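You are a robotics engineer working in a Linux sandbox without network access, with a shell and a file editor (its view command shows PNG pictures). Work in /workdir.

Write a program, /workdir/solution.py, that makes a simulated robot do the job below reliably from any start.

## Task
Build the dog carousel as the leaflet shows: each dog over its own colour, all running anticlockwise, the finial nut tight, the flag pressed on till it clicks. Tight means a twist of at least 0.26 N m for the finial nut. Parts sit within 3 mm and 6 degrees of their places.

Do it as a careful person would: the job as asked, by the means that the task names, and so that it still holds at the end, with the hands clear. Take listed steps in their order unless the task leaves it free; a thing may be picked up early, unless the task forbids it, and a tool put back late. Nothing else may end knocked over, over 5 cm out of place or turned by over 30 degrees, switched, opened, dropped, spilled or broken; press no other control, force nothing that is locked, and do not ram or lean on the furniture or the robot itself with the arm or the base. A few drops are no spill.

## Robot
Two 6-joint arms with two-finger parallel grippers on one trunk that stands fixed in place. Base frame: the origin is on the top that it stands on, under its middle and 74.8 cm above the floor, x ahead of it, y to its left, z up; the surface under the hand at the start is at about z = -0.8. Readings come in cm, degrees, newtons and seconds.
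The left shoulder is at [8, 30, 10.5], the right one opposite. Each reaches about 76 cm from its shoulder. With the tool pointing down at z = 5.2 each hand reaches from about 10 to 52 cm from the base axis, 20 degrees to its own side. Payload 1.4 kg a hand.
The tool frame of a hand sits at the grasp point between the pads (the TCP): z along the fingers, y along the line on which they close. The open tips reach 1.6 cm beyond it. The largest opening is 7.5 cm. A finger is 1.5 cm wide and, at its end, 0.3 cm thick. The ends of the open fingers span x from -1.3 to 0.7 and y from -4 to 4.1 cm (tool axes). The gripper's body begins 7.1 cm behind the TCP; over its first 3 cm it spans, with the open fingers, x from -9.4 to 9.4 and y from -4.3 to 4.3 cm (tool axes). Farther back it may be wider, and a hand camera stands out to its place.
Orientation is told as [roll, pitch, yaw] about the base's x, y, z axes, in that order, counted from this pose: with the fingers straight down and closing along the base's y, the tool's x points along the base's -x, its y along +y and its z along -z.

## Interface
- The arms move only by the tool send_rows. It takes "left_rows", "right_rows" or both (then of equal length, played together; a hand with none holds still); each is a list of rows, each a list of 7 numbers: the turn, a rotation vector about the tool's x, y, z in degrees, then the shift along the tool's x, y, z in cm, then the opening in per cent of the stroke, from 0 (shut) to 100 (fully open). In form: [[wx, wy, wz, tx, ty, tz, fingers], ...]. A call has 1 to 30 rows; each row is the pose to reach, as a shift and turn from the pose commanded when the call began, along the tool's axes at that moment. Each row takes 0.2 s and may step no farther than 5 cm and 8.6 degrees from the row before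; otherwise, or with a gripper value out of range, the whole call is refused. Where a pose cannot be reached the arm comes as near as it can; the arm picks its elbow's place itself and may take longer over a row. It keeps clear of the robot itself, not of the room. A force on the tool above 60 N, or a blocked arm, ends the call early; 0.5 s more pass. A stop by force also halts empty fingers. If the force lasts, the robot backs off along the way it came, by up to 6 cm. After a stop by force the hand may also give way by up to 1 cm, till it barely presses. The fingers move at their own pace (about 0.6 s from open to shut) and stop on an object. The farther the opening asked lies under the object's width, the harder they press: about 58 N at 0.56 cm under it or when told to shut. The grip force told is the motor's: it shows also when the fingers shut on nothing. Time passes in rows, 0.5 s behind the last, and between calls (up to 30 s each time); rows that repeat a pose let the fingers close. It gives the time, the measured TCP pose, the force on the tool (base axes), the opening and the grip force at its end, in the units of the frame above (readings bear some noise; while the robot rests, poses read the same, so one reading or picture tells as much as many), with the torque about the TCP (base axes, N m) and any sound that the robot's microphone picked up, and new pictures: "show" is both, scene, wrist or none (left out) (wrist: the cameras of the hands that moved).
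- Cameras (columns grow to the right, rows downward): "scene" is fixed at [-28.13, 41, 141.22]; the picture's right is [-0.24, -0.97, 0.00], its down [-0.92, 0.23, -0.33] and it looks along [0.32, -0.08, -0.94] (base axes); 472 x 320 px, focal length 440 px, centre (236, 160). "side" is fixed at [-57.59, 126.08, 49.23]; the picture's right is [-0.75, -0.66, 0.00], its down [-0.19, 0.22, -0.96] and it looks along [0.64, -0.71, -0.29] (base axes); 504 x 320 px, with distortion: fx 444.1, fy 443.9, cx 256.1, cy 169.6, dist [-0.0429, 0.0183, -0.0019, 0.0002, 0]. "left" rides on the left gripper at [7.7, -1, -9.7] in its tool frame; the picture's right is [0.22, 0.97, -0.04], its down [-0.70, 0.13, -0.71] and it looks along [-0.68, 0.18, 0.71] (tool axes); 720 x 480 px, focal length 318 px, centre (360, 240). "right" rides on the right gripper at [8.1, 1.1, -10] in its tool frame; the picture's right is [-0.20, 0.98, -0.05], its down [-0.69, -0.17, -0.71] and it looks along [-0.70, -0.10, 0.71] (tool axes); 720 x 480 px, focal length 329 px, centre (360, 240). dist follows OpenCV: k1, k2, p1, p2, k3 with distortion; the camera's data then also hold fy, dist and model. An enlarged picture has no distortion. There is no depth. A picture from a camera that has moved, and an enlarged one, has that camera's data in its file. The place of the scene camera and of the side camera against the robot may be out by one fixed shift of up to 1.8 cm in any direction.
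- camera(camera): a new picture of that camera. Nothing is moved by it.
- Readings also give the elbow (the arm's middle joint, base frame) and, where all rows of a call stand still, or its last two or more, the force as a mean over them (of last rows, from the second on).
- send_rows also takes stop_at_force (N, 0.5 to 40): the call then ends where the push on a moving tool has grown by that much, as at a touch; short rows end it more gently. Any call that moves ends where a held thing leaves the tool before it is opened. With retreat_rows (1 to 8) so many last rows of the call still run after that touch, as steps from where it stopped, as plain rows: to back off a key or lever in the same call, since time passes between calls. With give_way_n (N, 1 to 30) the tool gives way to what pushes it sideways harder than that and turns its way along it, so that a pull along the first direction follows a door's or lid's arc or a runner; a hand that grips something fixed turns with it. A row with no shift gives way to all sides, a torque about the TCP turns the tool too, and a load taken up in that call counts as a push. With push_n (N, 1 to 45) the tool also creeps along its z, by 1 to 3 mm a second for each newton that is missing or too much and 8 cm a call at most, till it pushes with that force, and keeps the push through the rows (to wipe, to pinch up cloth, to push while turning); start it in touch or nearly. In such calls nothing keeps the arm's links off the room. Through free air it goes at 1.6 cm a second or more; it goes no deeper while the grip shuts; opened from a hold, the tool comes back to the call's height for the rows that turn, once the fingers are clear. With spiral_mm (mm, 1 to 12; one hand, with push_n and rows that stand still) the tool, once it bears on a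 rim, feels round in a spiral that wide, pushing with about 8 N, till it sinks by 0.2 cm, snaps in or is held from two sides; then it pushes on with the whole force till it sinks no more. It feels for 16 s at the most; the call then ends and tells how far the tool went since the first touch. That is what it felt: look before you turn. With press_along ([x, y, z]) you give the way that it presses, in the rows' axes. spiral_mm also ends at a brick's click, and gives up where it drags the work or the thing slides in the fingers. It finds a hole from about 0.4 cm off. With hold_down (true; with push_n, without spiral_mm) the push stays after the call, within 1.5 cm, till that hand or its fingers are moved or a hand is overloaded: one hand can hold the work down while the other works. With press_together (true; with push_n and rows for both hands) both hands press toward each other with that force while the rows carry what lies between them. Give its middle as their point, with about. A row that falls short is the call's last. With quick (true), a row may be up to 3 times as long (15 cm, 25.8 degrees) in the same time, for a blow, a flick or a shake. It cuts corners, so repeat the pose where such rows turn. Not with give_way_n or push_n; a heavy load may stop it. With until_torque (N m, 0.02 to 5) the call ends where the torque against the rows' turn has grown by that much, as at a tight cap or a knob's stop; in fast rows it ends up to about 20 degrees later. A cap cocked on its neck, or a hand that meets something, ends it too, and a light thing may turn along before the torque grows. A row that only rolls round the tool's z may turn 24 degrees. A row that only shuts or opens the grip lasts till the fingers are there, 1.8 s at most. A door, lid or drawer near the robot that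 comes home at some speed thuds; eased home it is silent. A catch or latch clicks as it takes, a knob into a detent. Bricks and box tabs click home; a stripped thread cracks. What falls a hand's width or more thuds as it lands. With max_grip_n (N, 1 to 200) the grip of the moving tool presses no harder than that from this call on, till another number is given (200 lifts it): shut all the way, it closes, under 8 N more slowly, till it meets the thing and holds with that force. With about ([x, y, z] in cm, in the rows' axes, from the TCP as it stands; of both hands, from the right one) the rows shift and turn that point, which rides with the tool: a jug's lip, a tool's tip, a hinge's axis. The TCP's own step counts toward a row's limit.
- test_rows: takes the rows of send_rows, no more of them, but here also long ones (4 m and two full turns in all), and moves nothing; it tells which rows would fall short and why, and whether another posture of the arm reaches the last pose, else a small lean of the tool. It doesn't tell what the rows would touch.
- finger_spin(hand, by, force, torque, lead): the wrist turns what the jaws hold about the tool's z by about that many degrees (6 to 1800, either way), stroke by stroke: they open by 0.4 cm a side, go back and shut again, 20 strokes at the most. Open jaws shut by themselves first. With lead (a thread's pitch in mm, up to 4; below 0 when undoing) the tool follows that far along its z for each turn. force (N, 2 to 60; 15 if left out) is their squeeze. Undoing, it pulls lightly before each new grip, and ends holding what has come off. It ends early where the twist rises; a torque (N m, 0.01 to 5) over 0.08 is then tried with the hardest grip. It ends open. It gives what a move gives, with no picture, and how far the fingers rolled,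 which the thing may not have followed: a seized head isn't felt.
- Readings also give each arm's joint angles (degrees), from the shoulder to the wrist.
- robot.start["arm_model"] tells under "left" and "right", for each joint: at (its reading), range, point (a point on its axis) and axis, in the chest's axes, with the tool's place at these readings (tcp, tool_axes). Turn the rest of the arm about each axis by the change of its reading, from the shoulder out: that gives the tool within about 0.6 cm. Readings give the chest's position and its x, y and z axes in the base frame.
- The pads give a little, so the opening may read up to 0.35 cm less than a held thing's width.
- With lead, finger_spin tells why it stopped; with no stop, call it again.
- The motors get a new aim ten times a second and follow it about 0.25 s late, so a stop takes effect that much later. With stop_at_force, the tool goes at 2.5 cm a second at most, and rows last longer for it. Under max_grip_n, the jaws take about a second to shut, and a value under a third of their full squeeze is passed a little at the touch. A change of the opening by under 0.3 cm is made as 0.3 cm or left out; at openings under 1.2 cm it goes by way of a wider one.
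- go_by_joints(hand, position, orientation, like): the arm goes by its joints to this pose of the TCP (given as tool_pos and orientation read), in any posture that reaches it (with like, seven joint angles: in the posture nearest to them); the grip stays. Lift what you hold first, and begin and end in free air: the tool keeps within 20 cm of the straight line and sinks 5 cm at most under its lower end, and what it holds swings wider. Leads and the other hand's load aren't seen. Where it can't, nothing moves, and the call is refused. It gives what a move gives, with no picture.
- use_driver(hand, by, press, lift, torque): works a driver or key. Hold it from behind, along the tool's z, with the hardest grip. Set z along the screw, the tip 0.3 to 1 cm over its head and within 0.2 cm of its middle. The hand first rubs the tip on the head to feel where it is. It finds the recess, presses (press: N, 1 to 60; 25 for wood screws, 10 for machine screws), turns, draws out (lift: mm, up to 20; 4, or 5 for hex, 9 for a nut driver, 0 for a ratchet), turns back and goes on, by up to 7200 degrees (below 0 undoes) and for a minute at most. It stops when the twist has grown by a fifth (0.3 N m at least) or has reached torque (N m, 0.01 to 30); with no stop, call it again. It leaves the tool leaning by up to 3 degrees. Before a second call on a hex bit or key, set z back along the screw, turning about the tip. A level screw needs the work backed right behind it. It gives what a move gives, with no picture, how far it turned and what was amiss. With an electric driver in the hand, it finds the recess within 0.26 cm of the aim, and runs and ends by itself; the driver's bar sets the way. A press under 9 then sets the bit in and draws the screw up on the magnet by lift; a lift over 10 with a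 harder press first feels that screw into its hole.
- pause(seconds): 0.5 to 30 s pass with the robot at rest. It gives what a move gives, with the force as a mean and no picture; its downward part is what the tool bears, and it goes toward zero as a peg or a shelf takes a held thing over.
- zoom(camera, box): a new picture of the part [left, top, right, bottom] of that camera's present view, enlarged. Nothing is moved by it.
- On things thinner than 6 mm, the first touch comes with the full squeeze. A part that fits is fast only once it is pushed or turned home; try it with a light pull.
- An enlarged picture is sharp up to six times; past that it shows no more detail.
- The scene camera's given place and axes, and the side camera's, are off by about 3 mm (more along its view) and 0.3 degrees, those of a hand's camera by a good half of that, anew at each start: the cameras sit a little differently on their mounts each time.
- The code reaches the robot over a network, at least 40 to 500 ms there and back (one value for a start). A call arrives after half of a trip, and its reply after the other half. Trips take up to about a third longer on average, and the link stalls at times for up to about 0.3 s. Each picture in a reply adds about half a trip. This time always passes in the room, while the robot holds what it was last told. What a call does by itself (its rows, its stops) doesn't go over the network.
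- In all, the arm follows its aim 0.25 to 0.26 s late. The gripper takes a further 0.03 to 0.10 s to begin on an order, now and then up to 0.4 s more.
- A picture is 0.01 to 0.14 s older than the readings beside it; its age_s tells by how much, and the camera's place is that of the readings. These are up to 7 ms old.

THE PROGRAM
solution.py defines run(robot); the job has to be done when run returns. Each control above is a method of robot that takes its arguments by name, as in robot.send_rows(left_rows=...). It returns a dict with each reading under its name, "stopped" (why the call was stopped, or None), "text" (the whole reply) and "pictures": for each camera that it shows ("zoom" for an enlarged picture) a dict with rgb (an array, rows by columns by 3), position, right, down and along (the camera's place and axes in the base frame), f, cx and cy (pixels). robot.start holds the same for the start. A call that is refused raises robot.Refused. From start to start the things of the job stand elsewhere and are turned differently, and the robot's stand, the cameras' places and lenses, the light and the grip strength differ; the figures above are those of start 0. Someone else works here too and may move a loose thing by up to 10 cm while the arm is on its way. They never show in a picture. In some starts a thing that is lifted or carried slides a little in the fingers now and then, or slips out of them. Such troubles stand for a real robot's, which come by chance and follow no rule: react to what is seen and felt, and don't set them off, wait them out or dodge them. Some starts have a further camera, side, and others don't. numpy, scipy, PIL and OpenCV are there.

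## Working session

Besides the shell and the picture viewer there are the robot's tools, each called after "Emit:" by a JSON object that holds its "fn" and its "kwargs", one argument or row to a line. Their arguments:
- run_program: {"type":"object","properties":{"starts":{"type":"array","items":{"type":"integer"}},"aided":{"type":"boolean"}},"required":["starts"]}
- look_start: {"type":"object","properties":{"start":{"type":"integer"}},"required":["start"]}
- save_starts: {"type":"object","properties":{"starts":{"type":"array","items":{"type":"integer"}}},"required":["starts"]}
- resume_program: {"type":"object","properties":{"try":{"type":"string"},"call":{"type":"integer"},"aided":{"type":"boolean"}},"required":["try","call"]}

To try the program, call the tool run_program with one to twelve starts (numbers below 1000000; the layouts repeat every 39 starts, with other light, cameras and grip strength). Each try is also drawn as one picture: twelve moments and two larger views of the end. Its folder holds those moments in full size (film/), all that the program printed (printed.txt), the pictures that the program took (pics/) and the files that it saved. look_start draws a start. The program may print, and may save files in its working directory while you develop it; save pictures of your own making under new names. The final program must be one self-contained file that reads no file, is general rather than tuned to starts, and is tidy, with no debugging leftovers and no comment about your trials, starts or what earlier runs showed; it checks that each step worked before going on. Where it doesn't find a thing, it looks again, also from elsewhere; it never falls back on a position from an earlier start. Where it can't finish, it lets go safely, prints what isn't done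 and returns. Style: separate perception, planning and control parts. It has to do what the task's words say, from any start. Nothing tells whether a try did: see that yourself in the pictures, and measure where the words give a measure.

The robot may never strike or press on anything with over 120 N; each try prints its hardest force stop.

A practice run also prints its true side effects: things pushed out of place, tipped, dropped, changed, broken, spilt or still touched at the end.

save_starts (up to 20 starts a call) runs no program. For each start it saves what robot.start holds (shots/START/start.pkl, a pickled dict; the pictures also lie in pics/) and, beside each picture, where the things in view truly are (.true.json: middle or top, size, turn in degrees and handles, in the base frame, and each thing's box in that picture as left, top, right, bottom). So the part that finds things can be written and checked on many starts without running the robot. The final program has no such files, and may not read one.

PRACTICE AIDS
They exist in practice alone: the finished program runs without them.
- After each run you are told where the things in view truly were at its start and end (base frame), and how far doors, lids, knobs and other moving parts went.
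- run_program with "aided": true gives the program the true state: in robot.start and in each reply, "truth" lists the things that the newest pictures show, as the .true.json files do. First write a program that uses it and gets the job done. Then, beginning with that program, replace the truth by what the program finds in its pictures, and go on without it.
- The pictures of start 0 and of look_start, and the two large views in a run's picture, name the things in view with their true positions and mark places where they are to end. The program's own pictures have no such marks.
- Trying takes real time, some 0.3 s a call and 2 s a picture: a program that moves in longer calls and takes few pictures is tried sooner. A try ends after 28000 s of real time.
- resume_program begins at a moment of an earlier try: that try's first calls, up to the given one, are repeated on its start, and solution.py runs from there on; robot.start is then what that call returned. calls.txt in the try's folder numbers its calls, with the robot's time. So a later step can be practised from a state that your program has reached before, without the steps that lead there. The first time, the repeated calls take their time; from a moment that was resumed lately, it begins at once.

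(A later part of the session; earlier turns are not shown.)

```bash
cd /workdir && cat src/c_fit.py
```

```text
# ======================================================================================
# Perception: fitting the shapes to pictures
# ======================================================================================

def hue_of(rgb):
    """Hue (degrees), saturation and value of colours."""
    r, g, b = rgb[..., 0], rgb[..., 1], rgb[..., 2]
    value = np.maximum(np.maximum(r, g), b)
    saturation = (value - np.minimum(np.minimum(r, g), b)) / (value + 6.0)
    return np.degrees(np.arctan2(0.866 * (g - b), r - (g + b) / 2)), saturation, value


def ramp(x, zero, one):
    return np.clip((x - zero) / (one - zero), 0.0, 1.0)


class Palette:
    """One camera's colour balance, and the colour of the table top under it."""

    def __init__(self, gain=(1, 1, 1), table=None):
        self.gain, self.table = np.float32(gain) / np.float32(np.mean(gain)), table

    @classmethod
    def from_whites(cls, rgb):
        rgb = np.float32(rgb).reshape(-1, 3)
        rgb = rgb[rgb.max(1) < 250]
        return cls(1 / np.median(rgb[rgb.min(1) >= np.percentile(rgb.min(1), 92)], 0))

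    def bare(self, hue, saturation):
        """How much (0 to 1) colours look like the table top."""
        if self.table is None:
            return 0 * hue
        own_hue, own, _ = hue_of(self.table)
        return np.exp(-((wrap(hue - own_hue) * own / 3.0) ** 2 + ((saturation - own) / 0.1) ** 2) ** 2)

    def likeness(self, paint, hue, saturation, value):
        """How well (0 to 1) colours suit a paint; value is 1 at the picture's usual brightness."""
        name = list(PAINTS)[paint]
        own_hue, tolerance, own = PAINTS[name]
        if name == "stripes":
            return np.maximum(*(self.likeness(PAINT[p], hue, saturation, value) for p in ("red", "cream")))
        if name == "dark":
            return ramp(value, 0.8, 0.35)
        if not tolerance:
            like = ramp(saturation, own + 0.28, own + 0.12) * ramp(value, 0.25, 0.5 if name == "steel" else 0.75)
        else:
            like = np.exp(-(wrap(hue - own_hue) / tolerance) ** 2) * ramp(value, 0.05, 0.2)
            like = like * ramp(saturation, 0.45 * own, 0.82 * own)
        if name == "wood":
            return like * ramp(saturation, own + 0.3, own + 0.15) * (1 - 0.5 * self.bare(hue, saturation))
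        return like * (1 - 0.85 * self.bare(hue, saturation))


class Picture:
    """A picture with its camera. frame is where the camera is believed to be; links tell how that may be off."""

    def __init__(self, data, palette, frame=None, links=(), screen=None):
        self.rgb = np.asarray(data["rgb"], np.float32) * palette.gain
        self.f, self.centre = float(data["f"]), np.array([data["cx"], data["cy"]], float) - 0.5
        self.frame = self.told(data) if frame is None else frame
        self.palette, self.links, self.screen = palette, list(links), screen
        self.size = np.array(self.rgb.shape[1::-1])
        self.level = max(float(np.percentile(self.rgb[::8, ::8].max(-1), 70)), 40.0)

    @staticmethod
    def told(data):
        axes = np.stack([data["right"], data["down"], data["along"]], 1)
        return pose(data["position"], Rotation.from_matrix(axes).as_matrix())

    def now(self):
        return moved(self.frame, self.links)

    def project(self, points):
        local = place(inverse(self.now()), points)
        return self.centre + self.f * local[..., :2] / np.maximum(local[..., 2:], 0.1), local[..., 2]

    def rays(self, pixels):
        flat = (np.asarray(pixels, float) - self.centre) / self.f
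        return np.concatenate([flat, np.ones(flat.shape[:-1] + (1,))], -1) @ self.now()[:3, :3].T

    def on_level(self, pixels, z):
        eye, rays = self.now()[:3, 3], self.rays(pixels)
        return eye + rays * (z - eye[2]) / np.minimum(rays[..., 2:], -1e-3)

    def shows(self, pixels, border=3):
        return ((pixels >= border) & (pixels <= self.size - 1 - border)).all(-1)

    def colours(self, rgb):
        hue, saturation, value = hue_of(rgb)
        return hue, saturation, value / self.level

    def sample(self, pixels):
        pixels = pixels.astype(np.float32)
        return cv2.remap(self.rgb, pixels[..., 0], pixels[..., 1], cv2.INTER_LINEAR, borderMode=cv2.BORDER_REPLICATE)


def screened(eye, points, spheres):
    """Which points are hidden from eye by the spheres (rows of x, y, z, radius)."""
    if spheres is None or not len(points):
        return np.zeros(len(points), bool)
    far = np.linalg.norm(points - eye, axis=1, keepdims=True)
    centres = spheres[:, :3] - eye
    along = (points - eye) / far @ centres.T
    return (((centres ** 2).sum(1) - along ** 2 < spheres[:, 3] ** 2) & (along > 2.5) & (along < far)).any(1)


class Link:
    """An unknown small motion (turn about a pivot, shift, growth) with a Gaussian prior: spread @ N(0, 1)."""

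    def __init__(self, pivot, spread):
        spread = np.asarray(spread, float)
        spread = np.diag(spread) if spread.ndim == 1 else spread
        spread = np.vstack([spread, np.zeros((7 - len(spread), spread.shape[1]))])
        self.pivot, self.spread = np.array(pivot, float), spread[:, np.abs(spread).sum(0) > 0]
        self.state = np.zeros(self.spread.shape[1])

    def value(self):
        return self.spread @ self.state

    def motion(self):
        v = self.value()
        return shifted(turned_about(np.eye(4), self.pivot, v[:3]), v[3:6])

    def effect(self, points):
        """Derivative of the points' places by the state."""
        arm = points - self.pivot - self.value()[3:6]
        return (np.cross(np.radians(self.spread[:3].T), arm[:, None]).transpose(0, 2, 1) + self.spread[3:6]
                + arm[:, :, None] * self.spread[6])


def moved(frame, links):
    for link in reversed(links):
        frame = link.motion() @ frame
    return frame


class Figure:
    """A part as it is expected in pictures. One that is not fitted only hides what lies behind it."""

    def __init__(self, kind, frame, scale, links=(), fitted=True):
        self.kind, self.frame, self.scale, self.links, self.fitted = kind, frame, scale, list(links), fitted
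        self.expected = self.found = 0

    def now(self):
        return moved(self.frame, self.links)

    def size(self):
        return self.scale * (1 + sum(link.value()[6] for link in self.links))

    def support(self):
        """The share of its expected edges that the last fit found."""
        return self.found / max(self.expected, 8)

    def surfaces(self, eye):
        frame, size = self.now(), self.size()
        local = place(inverse(frame), eye) / size
        return [(surface, offset, local - offset, frame, size) for surface, offset in SHAPES[self.kind]]


def cast(figures, eye, rays):
    """Depth, paint and figure index of what each ray meets first."""
    depth, paint, owner = np.full(len(rays), np.inf), np.full(len(rays), NOTHING), np.full(len(rays), -1)
    directions = unit(rays)
    for index, figure in enumerate(figures):
        for surface, offset, local, frame, size in figure.surfaces(eye):
            middle = place(frame, (surface.middle + offset) * size) - eye
            near = np.flatnonzero(middle @ middle - (directions @ middle) ** 2 < (surface.bound * size) ** 2)
            if len(near):
                t, colour = surface.hit(local, rays[near] @ frame[:3, :3] / size)
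                closer = t < depth[near]
                depth[near[closer]], paint[near[closer]], owner[near[closer]] = t[closer], colour[closer], index
    return depth, paint, owner


class Edges:
    """The visible borders between different paints that the figures should show in a picture."""

    def __init__(self, picture, figures):
        self.picture, self.figures = picture, figures
        eye = picture.now()[:3, 3]
        local, tangents, owner = [], [], []
        for index, figure in enumerate(figures):
            for surface, offset, own_eye, frame, _ in figure.surfaces(eye) if figure.fitted else []:
                step = np.clip(6 * norm(own_eye - surface.middle) / picture.f, 0.06 + surface.bound / 100, 0.35)
                points, along = surface.edges(own_eye, step)
                local.append(points + offset)
                tangents.append(along @ frame[:3, :3].T)
                owner.append(np.full(len(points), index))
        self.local, self.owner, tangents = np.vstack(local), np.concatenate(owner), np.vstack(tangents)
        points = self.points()
        pixels, depth = picture.project(points)
        keep = np.flatnonzero(picture.shows(pixels) & (depth > 2))
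        keep = keep[~screened(eye, points[keep], picture.screen)]
        along = unit(picture.project(points[keep] + 0.01 * tangents[keep])[0] - pixels[keep])
        normal = along[:, ::-1] * [1, -1]
        apart = np.maximum(1.3, 0.03 * picture.f / depth[keep])[:, None]
        (d0, p0, o0), (d1, p1, o1) = (cast(figures, eye, picture.rays(pixels[keep] + s * apart * normal)) for s in (-1, 1))
        front = np.maximum(*(cast(figures, eye, picture.rays(pixels[keep] + s * apart * normal))[0] for s in (-0.4, 0.4)))
        good = (p0 != p1) & (front > depth[keep] - 0.05) & ((o0 == self.owner[keep]) | (o1 == self.owner[keep]))
        self.local, self.owner = self.local[keep[good]], self.owner[keep[good]]
        self.normal, self.paints = normal[good], np.stack([p0, p1], 1)[good]

    def points(self):
        out = np.zeros_like(self.local)
        for index in np.unique(self.owner):
            figure = self.figures[index]
            out[self.owner == index] = place(figure.now(), self.local[self.owner == index] * figure.size())
        return out

    def linearised(self, links):
        """Pixels of the edge points, their depths, and the pixels' derivatives by all states."""
        points = self.points()
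        pixels, depth = self.picture.project(points)
        blocks = []
        for link in links:
            sign = np.array([link in f.links for f in self.figures], float)[self.owner] - (link in self.picture.links)
            blocks.append(link.effect(points) * sign[:, None, None])
        motion = self.picture.now()[:3, :3].T @ np.concatenate(blocks, 2)
        lean = (pixels - self.picture.centre)[:, :, None]
        return pixels, depth, (self.picture.f * motion[:, :2] - lean * motion[:, 2:]) / depth[:, None, None]

    def contrast(self, candidates, blur):
        """For sets of edge pixels, how well the paints on both sides of the edges suit the picture."""
        shrink = max(1.0, blur / 1.5)
        small = cv2.resize(self.picture.rgb, None, fx=1 / shrink, fy=1 / shrink, interpolation=cv2.INTER_AREA)
        colours = self.picture.colours(small)
        maps = np.zeros((len(PAINT) + 1,) + small.shape[:2], np.float32)
        for paint in np.unique(self.paints[self.paints != NOTHING]):
            like = self.picture.palette.likeness(paint, *colours).astype(np.float32)
            maps[paint] = cv2.GaussianBlur(like, (0, 0), 0.7 * blur / shrink)
        pick, pixels = candidates
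        total = 0.0
        for sign in (-1, 1):
            at = ((pixels + sign * blur * self.normal[pick] + 0.5) / shrink).astype(int)
            x, y = np.clip(at[..., 0], 0, small.shape[1] - 1), np.clip(at[..., 1], 0, small.shape[0] - 1)
            total = total + sign * (maps[self.paints[pick, 1], y, x] - maps[self.paints[pick, 0], y, x])
        return total.mean(-1)

    def search(self, pixels, reach):
        """Offset along its normal, and strength (0 to 1), of the best border near each edge pixel."""
        span = int(reach) + 4
        offsets = np.arange(-span, span + 1)
        line = pixels[:, None] + offsets[:, None] * self.normal[:, None]
        side = (self.normal[:, ::-1] * [1, -1])[:, None]
        rgb = sum(self.picture.sample(line + k * side) for k in (-1.5, 0, 1.5)) / 3
        smooth = ndimage.gaussian_filter1d(rgb, 0.7, axis=1)
        change = smooth[:, 4:-2] - smooth[:, 2:-4]
        change = change - 0.5 * change.mean(-1, keepdims=True)
        slope = np.linalg.norm(change, axis=-1)
        colours = self.picture.colours(smooth)
        like = np.zeros((2,) + rgb.shape[:2])
        for k, paint in itertools.product((0, 1), np.unique(self.paints[self.paints != NOTHING])):
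            rows = self.paints[:, k] == paint
            like[k, rows] = self.picture.palette.likeness(paint, *(c[rows] for c in colours))
        before = np.where(self.paints[:, :1] == NOTHING, 1 - 0.6 * like[1], like[0])[:, :-6]
        after = np.where(self.paints[:, 1:] == NOTHING, 1 - 0.6 * like[0], like[1])[:, 6:]
        strength = slope ** 2 / (slope ** 2 + (0.05 * self.picture.level) ** 2) * np.sqrt(before * after + 0.003)
        peak = (slope[:, 1:-1] >= slope[:, :-2]) & (slope[:, 1:-1] >= slope[:, 2:])
        score = strength[:, 1:-1] * peak * slope[:, 1:-1] ** 0.3 * np.exp(-0.7 * (offsets[4:-4] / reach) ** 2)
        rows, best = np.arange(len(pixels)), score.argmax(1) + 1
        left, top, right = (slope[rows, best + k] for k in (-1, 0, 1))
        fraction = np.clip(0.5 * (right - left) / np.maximum(2 * top - left - right, 1e-6), -0.5, 0.5)
        return offsets[best + 3] + fraction, strength[rows, best] * peak[rows, best - 1]


class Fit:
    """Moves links until the figures' edges lie on those in the pictures."""

    def __init__(self, pictures, figures):
        self.pictures, self.figures = pictures, figures
        self.links = list({id(k): k for item in pictures + figures for k in item.links}.values())
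        self.cuts = np.cumsum([len(link.state) for link in self.links])
        self.information = np.zeros((self.cuts[-1],) * 2)

    def state(self):
        return np.concatenate([link.state for link in self.links])

    def set_state(self, state):
        for link, part in zip(self.links, np.split(state, self.cuts[:-1])):
            link.state = part.copy()

    def edges(self):
        return [e for e in (Edges(p, self.figures) for p in self.pictures) if len(e.owner) >= 4]

    def explore(self, rounds=5, count=1200, widest=1.0):
        """Random search within the priors, from coarse to fine, for where the colours agree."""
        random = np.random.default_rng(0)
        root = widest * np.eye(self.cuts[-1])
        for _ in range(rounds):
            state, views = self.state(), self.edges()
            steps = np.vstack([0 * state, random.normal(size=(count, len(state))) @ root.T])
            score, scatter = -0.002 * ((state + steps) ** 2).sum(1), 0.0
            for edges in views:
                pixels, _, slope = edges.linearised(self.links)
                pick = random.permutation(len(pixels))[:200]
                shifts = (slope[pick] @ steps.T).transpose(2, 0, 1)
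                scatter = max(scatter, shifts.std())
                blur = float(np.clip(0.3 * shifts.std(), 1.5, max(0.25 * pixels.std(0).max(), 1.5)))
                score = score + edges.contrast((pick, pixels[pick] + shifts), blur) / len(views)
            best = steps[np.argsort(-score)[:30]]
            self.set_state(state + best[0])
            if scatter < 3.0:
                break
            away = best - best[0]
            root = np.linalg.cholesky(0.5 * away.T @ away / len(best) + 0.02 * root @ root.T)
        return self

    def refine(self, reaches=(8, 5, 3, 2.5)):
        """Robust least squares on the distances to the borders found near the expected edges."""
        for reach in reaches:
            views, start = self.edges(), self.state()
            for figure in self.figures:
                figure.expected = figure.found = 0
            if not views:
                break
            rows, misses, weights, slack, noise = [], [], [], [], []
            for edges in views:
                pixels, depth, slope = edges.linearised(self.links)
                fine = np.hypot(1.0, 0.015 * edges.picture.f / depth)
                miss, strength = edges.search(pixels, reach * float(np.median(fine)))
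                rows.append((edges.normal[:, :, None] * slope).sum(1))
                misses.append(miss)
                weights.append(strength)
                slack.append(fine)
                noise.append(0.35 * fine * max(1.0, math.sqrt(strength.sum() / 40)))
            rows, miss, strength, slack, noise = (np.concatenate(x) for x in (rows, misses, weights, slack, noise))
            step = 0 * start
            for width in np.geomspace(0.8 * reach, max(0.2 * reach, 0.6), 6):
                left = (miss - rows @ step) / slack
                weight = strength / (1 + (left / width) ** 2) ** 2 / noise ** 2
                self.information = rows.T @ (weight[:, None] * rows)
                step = np.linalg.solve(self.information + np.eye(len(start)), rows.T @ (weight * miss) - start)
            self.set_state(start + step)
            agree = (np.abs(miss - rows @ step) < 1.3 * slack) & (strength > 0.2)
            owner = np.concatenate([edges.owner for edges in views])
            for index, figure in enumerate(self.figures):
                figure.expected, figure.found = int((owner == index).sum()), int(agree[owner == index].sum())
        return self


def support_of(figures):
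    return sum(figure.found for figure in figures) / max(sum(figure.expected for figure in figures), 8)


def sliding(kind, frame, scale, angle, distance):
    """The freedom of a thing to slide and turn on the table."""
    pivot = place(frame, middle_of(kind) * scale)
    return Link(pivot, [0, 0, 0 if is_round(kind, frame) else angle, distance, distance, 0])
```

```bash
cd /workdir && cat src/c_search.py src/d_space.py
```

```text
# ======================================================================================
# Perception: searching the table
# ======================================================================================

class Plan:
    """A grid over the table onto which a picture can be laid as seen from above."""

    def __init__(self, picture, low, high, cell):
        self.picture, self.low, self.cell = picture, np.array(low, float), cell
        self.shape = tuple(np.ceil((np.array(high) - self.low) / cell).astype(int))

    def lay(self, image, z):
        corners = np.float32([[0, 0], [0, 50], [50, 0], [50, 50]])
        pixels = self.picture.project(self.point(corners[:, ::-1], z))[0]
        warp = cv2.getPerspectiveTransform(corners, np.float32(pixels))
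        return cv2.warpPerspective(np.float32(image), warp, self.shape[::-1], flags=cv2.WARP_INVERSE_MAP | 1)

    def point(self, index, z):
        return np.insert(self.low + np.asarray(index, float) * self.cell, 2, z, axis=-1)

    def fetched(self, layer, offset):
        """The layer's values at a fixed offset from each cell."""
        shift = np.float32([[1, 0, -offset[1] / self.cell], [0, 1, -offset[0] / self.cell]])
        return cv2.warpAffine(layer, shift, self.shape[::-1], flags=cv2.INTER_NEAREST)

    def blurred(self, layer, width):
        return cv2.GaussianBlur(layer, (0, 0), width / self.cell)

    def peaks(self, scores, angles, z, count):
        """The best few separate poses, from one score layer for each angle."""
        best, angle = np.full(self.shape, -np.inf, np.float32), np.zeros(self.shape, np.float32)
        for score, own in zip(scores, angles):
            angle[score > best] = own
            best = np.maximum(best, score)
        for _ in range(count):
            at = np.unravel_index(best.argmax(), self.shape)
            yield pose(self.point(at, z)) @ spin(angle[at])
            cv2.circle(best, (int(at[1]), int(at[0])), int(3 / self.cell), -1e9, -1)


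def disc(radius):
    return cv2.getStructuringElement(cv2.MORPH_ELLIPSE, (2 * int(radius) + 1,) * 2)


def stitched(whole, tiles, factor):
    """The data of one large picture made of a camera's whole view and enlarged parts of it."""
    rgb = cv2.resize(np.asarray(whole["rgb"]), None, fx=factor, fy=factor, interpolation=cv2.INTER_LINEAR)
    out = {**whole, "rgb": rgb, **{key: whole[key] * factor for key in ("f", "cx", "cy")}}
    for tile in tiles:
        k = out["f"] / tile["f"]
        x, y = (out[key] - 0.5 - k * (tile[key] - 0.5) for key in ("cx", "cy"))
        cv2.warpAffine(np.asarray(tile["rgb"]), np.float32([[k, 0, x], [0, k, y]]), rgb.shape[1::-1], rgb,
                       borderMode=cv2.BORDER_TRANSPARENT)
    return out


def rack_figures(frame, scale, links, holes):
    poles = [Figure("pole", frame @ pose(RACK_HOLES[k] * scale), scale, links) for k in holes]
    return [Figure("rack", frame, scale, links)] + poles


class Search:
    """Looks for things in one picture of the table."""

    def __init__(self, picture, table, low, high):
        self.picture, self.table, self.low, self.high = picture, table, low, high
        self.eye = picture.now()[:3, 3]
        self.sharpness = picture.f / picture.project(picture.on_level(picture.size / 2, table))[1]
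        self.colours = picture.colours(cv2.GaussianBlur(picture.rgb, (0, 0), 0.8))
        self.like = functools.cache(lambda name: np.float32(picture.palette.likeness(PAINT[name], *self.colours)))
        self.taken = np.zeros(picture.rgb.shape[:2], np.uint8)
        self.known = []

    def take(self, figures):
        """Marks things as known, so that nothing else is looked for where they are."""
        for figure in figures:
            self.known.append(Figure(figure.kind, figure.now(), figure.size(), fitted=False))
            pixels, depth = self.picture.project(place(figure.now(), outline_points(figure.kind) * figure.size()))
            low, high = np.clip([pixels.min(0) - 3, pixels.max(0) + 4], 0, self.picture.size).astype(int)
            grid = np.mgrid[low[0]:high[0]:2, low[1]:high[1]:2].reshape(2, -1).T
            if len(grid) and depth.min() > 2:
                x, y = grid[cast([figure], self.eye, self.picture.rays(grid))[2] >= 0].T
                patch = np.zeros((high - low)[::-1], np.uint8)
                patch[y - low[1], x - low[0]] = 1
                self.taken[low[1]:high[1], low[0]:high[0]] |= cv2.dilate(patch, disc(2))

    def deck(self, scale, scale_spread):
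        plan, z = Plan(self.picture, self.low, self.high, 0.4), self.table + DECK_TOP
        layers = {name: plan.blurred(plan.lay(self.like(name), z), 0.5) for name in DOGS}
        angles = range(0, 360, 8)
        scores = (sum(np.sqrt(plan.fetched(layers[name], RING * scale * heading(angle + 60 * k)) + 1e-4)
                      for k, name in enumerate(DOGS)) for angle in angles)
        decks = [Figure("deck", frame, scale, [Link(frame[:3, 3], [0, 0, 4, 0.4, 0.4, 0, scale_spread])])
                 for frame in plan.peaks(scores, angles, self.table, 3)]
        for deck in decks:
            Fit([self.picture], [deck]).explore(3, 300).refine((5, 3, 2.5))
        deck = max(decks, key=Figure.support)
        return deck if deck.support() > 0.45 else None

    def rack(self, scale, holes):
        """The rack, found by the poles that stand in the given holes."""
        plan = Plan(self.picture, self.low, self.high, 0.2)
        white, gold = (cv2.morphologyEx(layer, cv2.MORPH_TOPHAT, disc(0.8 * self.sharpness)) * (1 - self.taken)
                       for layer in (np.float32(-self.colours[1]), self.like("gold")))
        white = white * self.like("white") * (1 - self.print_mask)
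        white, gold = (plan.blurred(sum(plan.lay(layer, self.table + z * scale) for z in np.arange(4, 12.2, 0.45)),
                                    0.15) for layer in (white, gold))
        pole = np.sqrt(white * np.sqrt(gold + 0.3) + 1e-6)
        angles = np.arange(0, 180 if len(holes) == len(RACK_HOLES) else 360, 4)
        scores = (sum(plan.fetched(pole, hole) for hole in place(spin(angle), RACK_HOLES[holes] * scale))
                  for angle in angles)
        racks = [rack_figures(frame, scale, [Link(frame[:3, 3], [0, 0, 2, 0.2, 0.2, 0])], holes)
                 for frame in plan.peaks(scores, angles, self.table, 4)]
        for figures in racks:
            Fit([self.picture], figures + self.known).refine((4, 2.5))
        best = max(racks, key=support_of)
        return best[0] if support_of(best) > 0.2 else None

    def part(self, kind, scale, shunned=()):
        """The loose part of this kind, as a fitted figure, or None."""
        guesses = sorted((guess for spot in self._spots(kind) for guess in self._guesses(kind, scale, spot)
                          if all(norm(guess[1][:2, 3] - other[:2]) > 2 for other in shunned)), key=lambda g: -g[0])
        best, most = None, 0.0
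        for score, frame in guesses[:5]:
            if score > max(0.25, guesses[0][0] - 0.2):
                figure = Figure(kind, frame, scale, [sliding(kind, frame, scale, 6, 0.3)])
                Fit([self.picture], [figure] + self.known).refine((5, 3, 2.5))
                figure.merit = score + figure.support()
                if figure.support() > 0.45 and figure.found > 10 and figure.merit > most:
                    best, most = figure, figure.merit
        return best if most > 0.95 else None

    def _spots(self, kind):
        """Pixels in the middle of patches that have the part's colour and about its size."""
        like = self.like(MAIN_PAINT[kind])
        if kind == "pole":
            like = cv2.morphologyEx(like, cv2.MORPH_TOPHAT, disc(0.8 * self.sharpness))
        mask = np.uint8(like > 0.35) * (1 - self.taken) * (1 - self.print_mask)
        mask = cv2.morphologyEx(mask, cv2.MORPH_OPEN, disc(max(1, 0.15 * self.sharpness)))
        join = {"roof": 1.2, "pole": 0.7, "flag": 0.2}.get(kind, 0.4)
        _, _, stats, centres = cv2.connectedComponentsWithStats(cv2.dilate(mask, disc(join * self.sharpness)))
        span = np.hypot(stats[:, 2], stats[:, 3]) / self.sharpness - 2.8 * join
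        usual = 2 * (CAP_RADIUS * 1.4 if kind == "flag" else SHAPES[kind][0][0].bound)
        where = self.picture.on_level(centres, self.table)[:, :2]
        fits = (span > 0.45 * usual) & (span < 2.5 * usual) & ((where > self.low) & (where < self.high)).all(1)
        fits[0] = False
        return centres[fits][np.argsort(np.abs(np.log(span[fits] / usual)))[:8]]

    def _guesses(self, kind, scale, spot):
        """Scores and poses of the part's likeness laid over a spot, for every way that it may lie."""
        bound = SHAPES[kind][0][0].bound
        half, free = (30, 18) if kind == "pole" else (18, 12)
        step = 1.3 * bound * self.picture.f / self.picture.project(self.picture.on_level(spot, self.table))[1] / half
        grid = np.float32(spot + step * np.stack(np.mgrid[-half - free:half + free + 1,
                                                          -half - free:half + free + 1][::-1], -1))
        window = functools.cache(lambda name: cv2.remap(self.like(name), grid, None, cv2.INTER_LINEAR))
        untaken = 1 - np.float32(cv2.remap(self.taken, grid, None, cv2.INTER_NEAREST))
        rays = self.picture.rays(grid[free:-free, free:-free]).reshape(-1, 3)

        def share(name, mask):
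            return cv2.matchTemplate(window(name) * untaken, np.float32(mask), cv2.TM_CCORR)

        for rest in rests(kind):
            height = self.table + place(rest, middle_of(kind))[2] * scale
            found = []
            for angle in [0] if is_round(kind, rest) else range(0, 360, 6 if kind == "pole" else 15):
                frame = pose([*self.picture.on_level(spot, height)[:2], self.table]) @ spin(angle) @ scaled(rest, scale)
                paints = cast([Figure(kind, frame, scale)], self.eye, rays)[1].reshape(2 * half + 1, -1)
                body = np.uint8(paints != NOTHING)
                ring = cv2.dilate(body, disc(3)) - cv2.dilate(body, disc(1))
                score = sum(share(list(PAINTS)[p], paints == p) for p in np.unique(paints[body > 0])) / body.sum()
                score -= share(MAIN_PAINT[kind], ring) / ring.sum()
                y, x = np.unravel_index(score.argmax(), score.shape)
                shift = self.picture.on_level(grid[y + half, x + half], height) - self.picture.on_level(spot, height)
                found.append((float(score[y, x]), shifted(frame, shift)))
            yield from (guess for k, guess in enumerate(found)
                        if guess[0] >= max(found[k - 1][0], found[(k + 1) % len(found)][0]))

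    def print_mask(self):
        """Where printed paper is seen: white with fine dark lines, drawings and all."""
        shrink = min(1.0, 3.0 / self.sharpness)
        value, reach = np.float32(self.colours[2]), disc(max(2, 0.25 * self.sharpness))
        lines = cv2.morphologyEx(value, cv2.MORPH_BLACKHAT, reach) > 0.22 * value + 0.03
        paper = np.float32(self.colours[1] < 0.13) * (value > 0.55)
        lines, paper = (cv2.resize(np.float32(layer), None, fx=shrink, fy=shrink, interpolation=cv2.INTER_AREA)
                        for layer in (lines, paper * (1 - self.taken)))
        cm = self.sharpness * shrink
        paper = cv2.morphologyEx(np.uint8(paper > 0.5), cv2.MORPH_OPEN, disc(0.5 * cm))
        busy = cv2.GaussianBlur(lines * cv2.morphologyEx(paper, cv2.MORPH_CLOSE, disc(cm)), (0, 0), 3 * cm) > 0.008
        sheets = cv2.morphologyEx(paper * busy, cv2.MORPH_CLOSE, disc(0.7 * cm))
        out = np.zeros(value.shape, np.uint8)
        for contour in cv2.findContours(sheets, cv2.RETR_EXTERNAL, cv2.CHAIN_APPROX_SIMPLE)[0]:
            if cv2.contourArea(contour) > 150 * cm * cm:
                cv2.fillPoly(out, [np.int32((contour + 0.5) / shrink)], 1)
        return out


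# ======================================================================================
# Planning: free space
# ======================================================================================

STROKE = 7.5
FINGER_END = 1.6
POINTING_DOWN = np.diag([-1.0, 1.0, -1.0])


class Block:
    """An obstacle: a box with half sizes, or a cylinder about its z axis."""

    def __init__(self, frame, half, cylinder=False):
        self.frame, self.half = frame, np.asarray(half, float)
        self.corner = self.half[0] if cylinder else 0.0
        self.extent = np.abs(frame[:3, :3]) @ self.half

    @classmethod
    def post(cls, frame, radius, bottom, top):
        return cls(frame @ pose([0, 0, (bottom + top) / 2]), [radius, radius, (top - bottom) / 2], True)

    def distance(self, points):
        p = np.abs((points - self.frame[:3, 3]) @ self.frame[:3, :3]) - self.half
        x, y, z = p[..., 0] + self.corner, p[..., 1] + self.corner, p[..., 2]
        flat = np.hypot(np.maximum(x, 0), np.maximum(y, 0)) + np.minimum(np.maximum(x, y), 0) - self.corner
        return np.hypot(np.maximum(flat, 0), np.maximum(z, 0)) + np.minimum(np.maximum(flat, z), 0)


def finger_section(z):
    """Back edge, front edge (tool x) and thickness of a finger at a place along the tool's z."""
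    back = np.interp(z, [-5.8, -4.6, -4.2, -3.3, FINGER_END], [-9.1, -9.1, -7.2, -5.2, -0.75])
    front = np.interp(z, [-5.8, FINGER_END], [0.9, 0.5])
    thickness = np.interp(z, [-5.0, -4.0, -2.0, 0.0, FINGER_END], [2.9, 2.1, 1.1, 0.5, 0.28])
    return back, front, thickness


def hand_spheres(camera):
    """Rows of x, y, z, radius and side (which finger it rides on) that fill the hand."""
    rows = []
    z = FINGER_END - 0.15
    while z > -5.0:
        back, front, thickness = finger_section(z)
        radius = thickness / 2
        step = max(0.5, 1.3 * radius)
        for x in np.linspace(back + radius, front - radius, int((front - back - thickness) / step) + 2):
            rows += [[x, side * radius, z, radius, side] for side in (-1, 1)]
        z -= step
    rows += [[x, side * 2.1, -5.3, 0.8, side] for x in np.linspace(-8.4, 0.2, 7) for side in (-1, 1)]
    rows += [[x, y, -6.7, 1.15, 0] for x in np.linspace(-8.4, -0.2, 6) for y in np.linspace(-3.2, 3.2, 5)]
    rows += [[-4.4, 0, z, 3.0, 0] for z in (-9.5, -12, -14.5, -17)] + [[-7.8, 0, -8.8, 1.8, 0]]
    eye = np.asarray(camera) + 0.8 * unit(camera)
    rows += [[*p, 0.55, 0] for p in np.linspace([-1.2, 0, -11.3], eye, 10)[:-1]] + [[*eye, 1.7, 0]]
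    return np.array(rows, float)


class Body:
    """Spheres that cover one arm, grown a little with their distance from the tool point."""

    def __init__(self, kinematics, camera):
        self.kinematics = kinematics
        self.hand = hand_spheres(camera)
        self.hand[:, 3] += 0.03 * np.maximum(np.linalg.norm(self.hand[:, :3], axis=1) - 2.0, 0.0)

    def spheres(self, joints, width, load=None):
        """Centres (poses x spheres x 3) and radii; load holds rows of x, y, z, radius in the tool."""
        tools, points = self.kinematics.chain(joints)
        local = self.hand[:, :4].copy()
        local[:, 1] += self.hand[:, 4] * width / 2
        if load is not None:
            local = np.vstack([local, load])
        centres = [local[:, :3] @ tools[:, :3, :3].transpose(0, 2, 1) + tools[:, None, :3, 3]]
        shoulder, elbow, wrist, middle = points.transpose(1, 0, 2)
        motor = np.cross(unit(middle - wrist), unit(np.cross(UP, shoulder - self.kinematics.base)))
        links = [(middle + 5.5 * motor, 4.2), (wrist, 4.8), ((wrist + middle) / 2, 4.5), (elbow, 6.0)]
        links += [(elbow + s * (wrist - elbow), 4.0) for s in (0.2, 0.35, 0.5, 0.65, 0.8)]
        links += [(shoulder + s * (elbow - shoulder), 4.2) for s in (0.55, 0.7, 0.85)]
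        centres.append(np.stack([c for c, _ in links], 1))
        return np.concatenate(centres, 1), np.concatenate([local[:, 3], [r for _, r in links]])


class Space:
    """Clearances and paths of one arm, with a given opening and load, among obstacles."""

    def __init__(self, body, blocks, floor, width, load=None):
        self.body, self.blocks, self.floor, self.width, self.load = body, blocks, floor, width, load
        self.kinematics = body.kinematics

    def clearance(self, joints, cap=4.0):
        joints = np.atleast_2d(joints)
        centres, radii = self.body.spheres(joints, self.width, self.load)
        least = np.minimum((centres[..., 2] - radii).min(1) - self.floor, cap)
        low, high = (centres - radii[:, None]).min(1), (centres + radii[:, None]).max(1)
        for block in self.blocks:
            middle = block.frame[:3, 3]
            apart = np.maximum(low - middle, middle - high) - block.extent
            near = np.flatnonzero(apart.max(1) < np.maximum(least, 0.0))
            if len(near):
                least[near] = np.minimum(least[near], (block.distance(centres[near]) - radii).min(1))
        return np.minimum(least, self._from_upper_arm(joints, centres[:, :-12], radii[:-12]))

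    def _from_upper_arm(self, joints, centres, radii):
        points = self.kinematics.chain(joints)[1]
        offset, along = centres - points[:, :1], unit(points[:, 1:2] - points[:, :1])
        reach = np.clip((offset * along).sum(-1, keepdims=True), 0.0, self.kinematics.UPPER)
        return (np.linalg.norm(offset - reach * along, axis=-1) - radii).min(1) - 4.5

    def tool_clearance(self, tools, cap=4.0):
        """Clearance of tool poses; poses out of reach get a large negative value."""
        joints, margin = self.kinematics.solve(tools)
        out = np.full(len(joints), -9.0)
        if (margin > 0).any():
            out[margin > 0] = self.clearance(joints[margin > 0], cap)
        return out

    def path(self, start, goal, wanted=2.0, tries=600):
        """Joint waypoints from start to goal, or None. Near its ends it may be as tight as they are."""
        ends = np.array([start, goal])
        tight = np.minimum(self.clearance(ends) - 0.15, wanted)

        def free(a, b):
            steps = np.linspace(a, b, int(np.abs(b - a).max() / 1.5) + 2)
            away = np.abs(steps[:, None] - ends).max(-1)
            need = np.minimum((tight + 0.12 * np.maximum(away - 3.0, 0.0)).min(1), wanted)
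            return bool((self.clearance(steps, wanted + 0.1) >= need).all())

        if free(start, goal):
            return [start, goal]
        for lift in (10, 20, 35, 50):
            for first, second in ((1, 1), (0, 1), (1, 0)):
                route = [start, self._raised(start, lift * first), self._raised(goal, lift * second), goal]
                if all(free(a, b) for a, b in zip(route, route[1:])):
                    return self._shortened(route, free)
        route = self._grown(start, goal, free, tries)
        return self._shortened(route, free) if route else None

    def _raised(self, joints, lift):
        limits = self.kinematics.limits
        return np.clip(joints + lift * np.array([0, -0.7, 0.0, 0.3, 0, 0]), limits[:, 0] + 1, limits[:, 1] - 1)

    def _grown(self, start, goal, free, tries):
        random = np.random.default_rng(0)
        low = np.minimum(np.minimum(start, goal), [min(start[0], goal[0]) - 25, -50, 40, -10, 45, -100])
        high = np.maximum(np.maximum(start, goal), [max(start[0], goal[0]) + 25, 30, 140, 86, 135, 100])
        low, high = np.maximum(low, self.kinematics.limits[:, 0]), np.minimum(high, self.kinematics.limits[:, 1])
        trees = [[[start]], [[goal]]]
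        for attempt in range(tries):
            own, other = trees[attempt % 2], trees[1 - attempt % 2]
            target = random.uniform(low, high)
            branch = min(own, key=lambda b: norm(b[-1] - target))
            step = target - branch[-1]
            new = branch[-1] + step * min(1.0, random.uniform(8, 50) / norm(step))
            if not free(branch[-1], new):
                continue
            own.append(branch + [new])
            mate = min(other, key=lambda b: norm(b[-1] - new))
            if free(new, mate[-1]):
                route = own[-1] + mate[::-1]
                return route[::-1] if attempt % 2 else route
        return None

    @staticmethod
    def _shortened(route, free):
        out, at = [route[0]], 0
        while at < len(route) - 1:
            at = next(k for k in range(len(route) - 1, at, -1) if k == at + 1 or free(route[at], route[k]))
            out.append(route[at])
        return out
```

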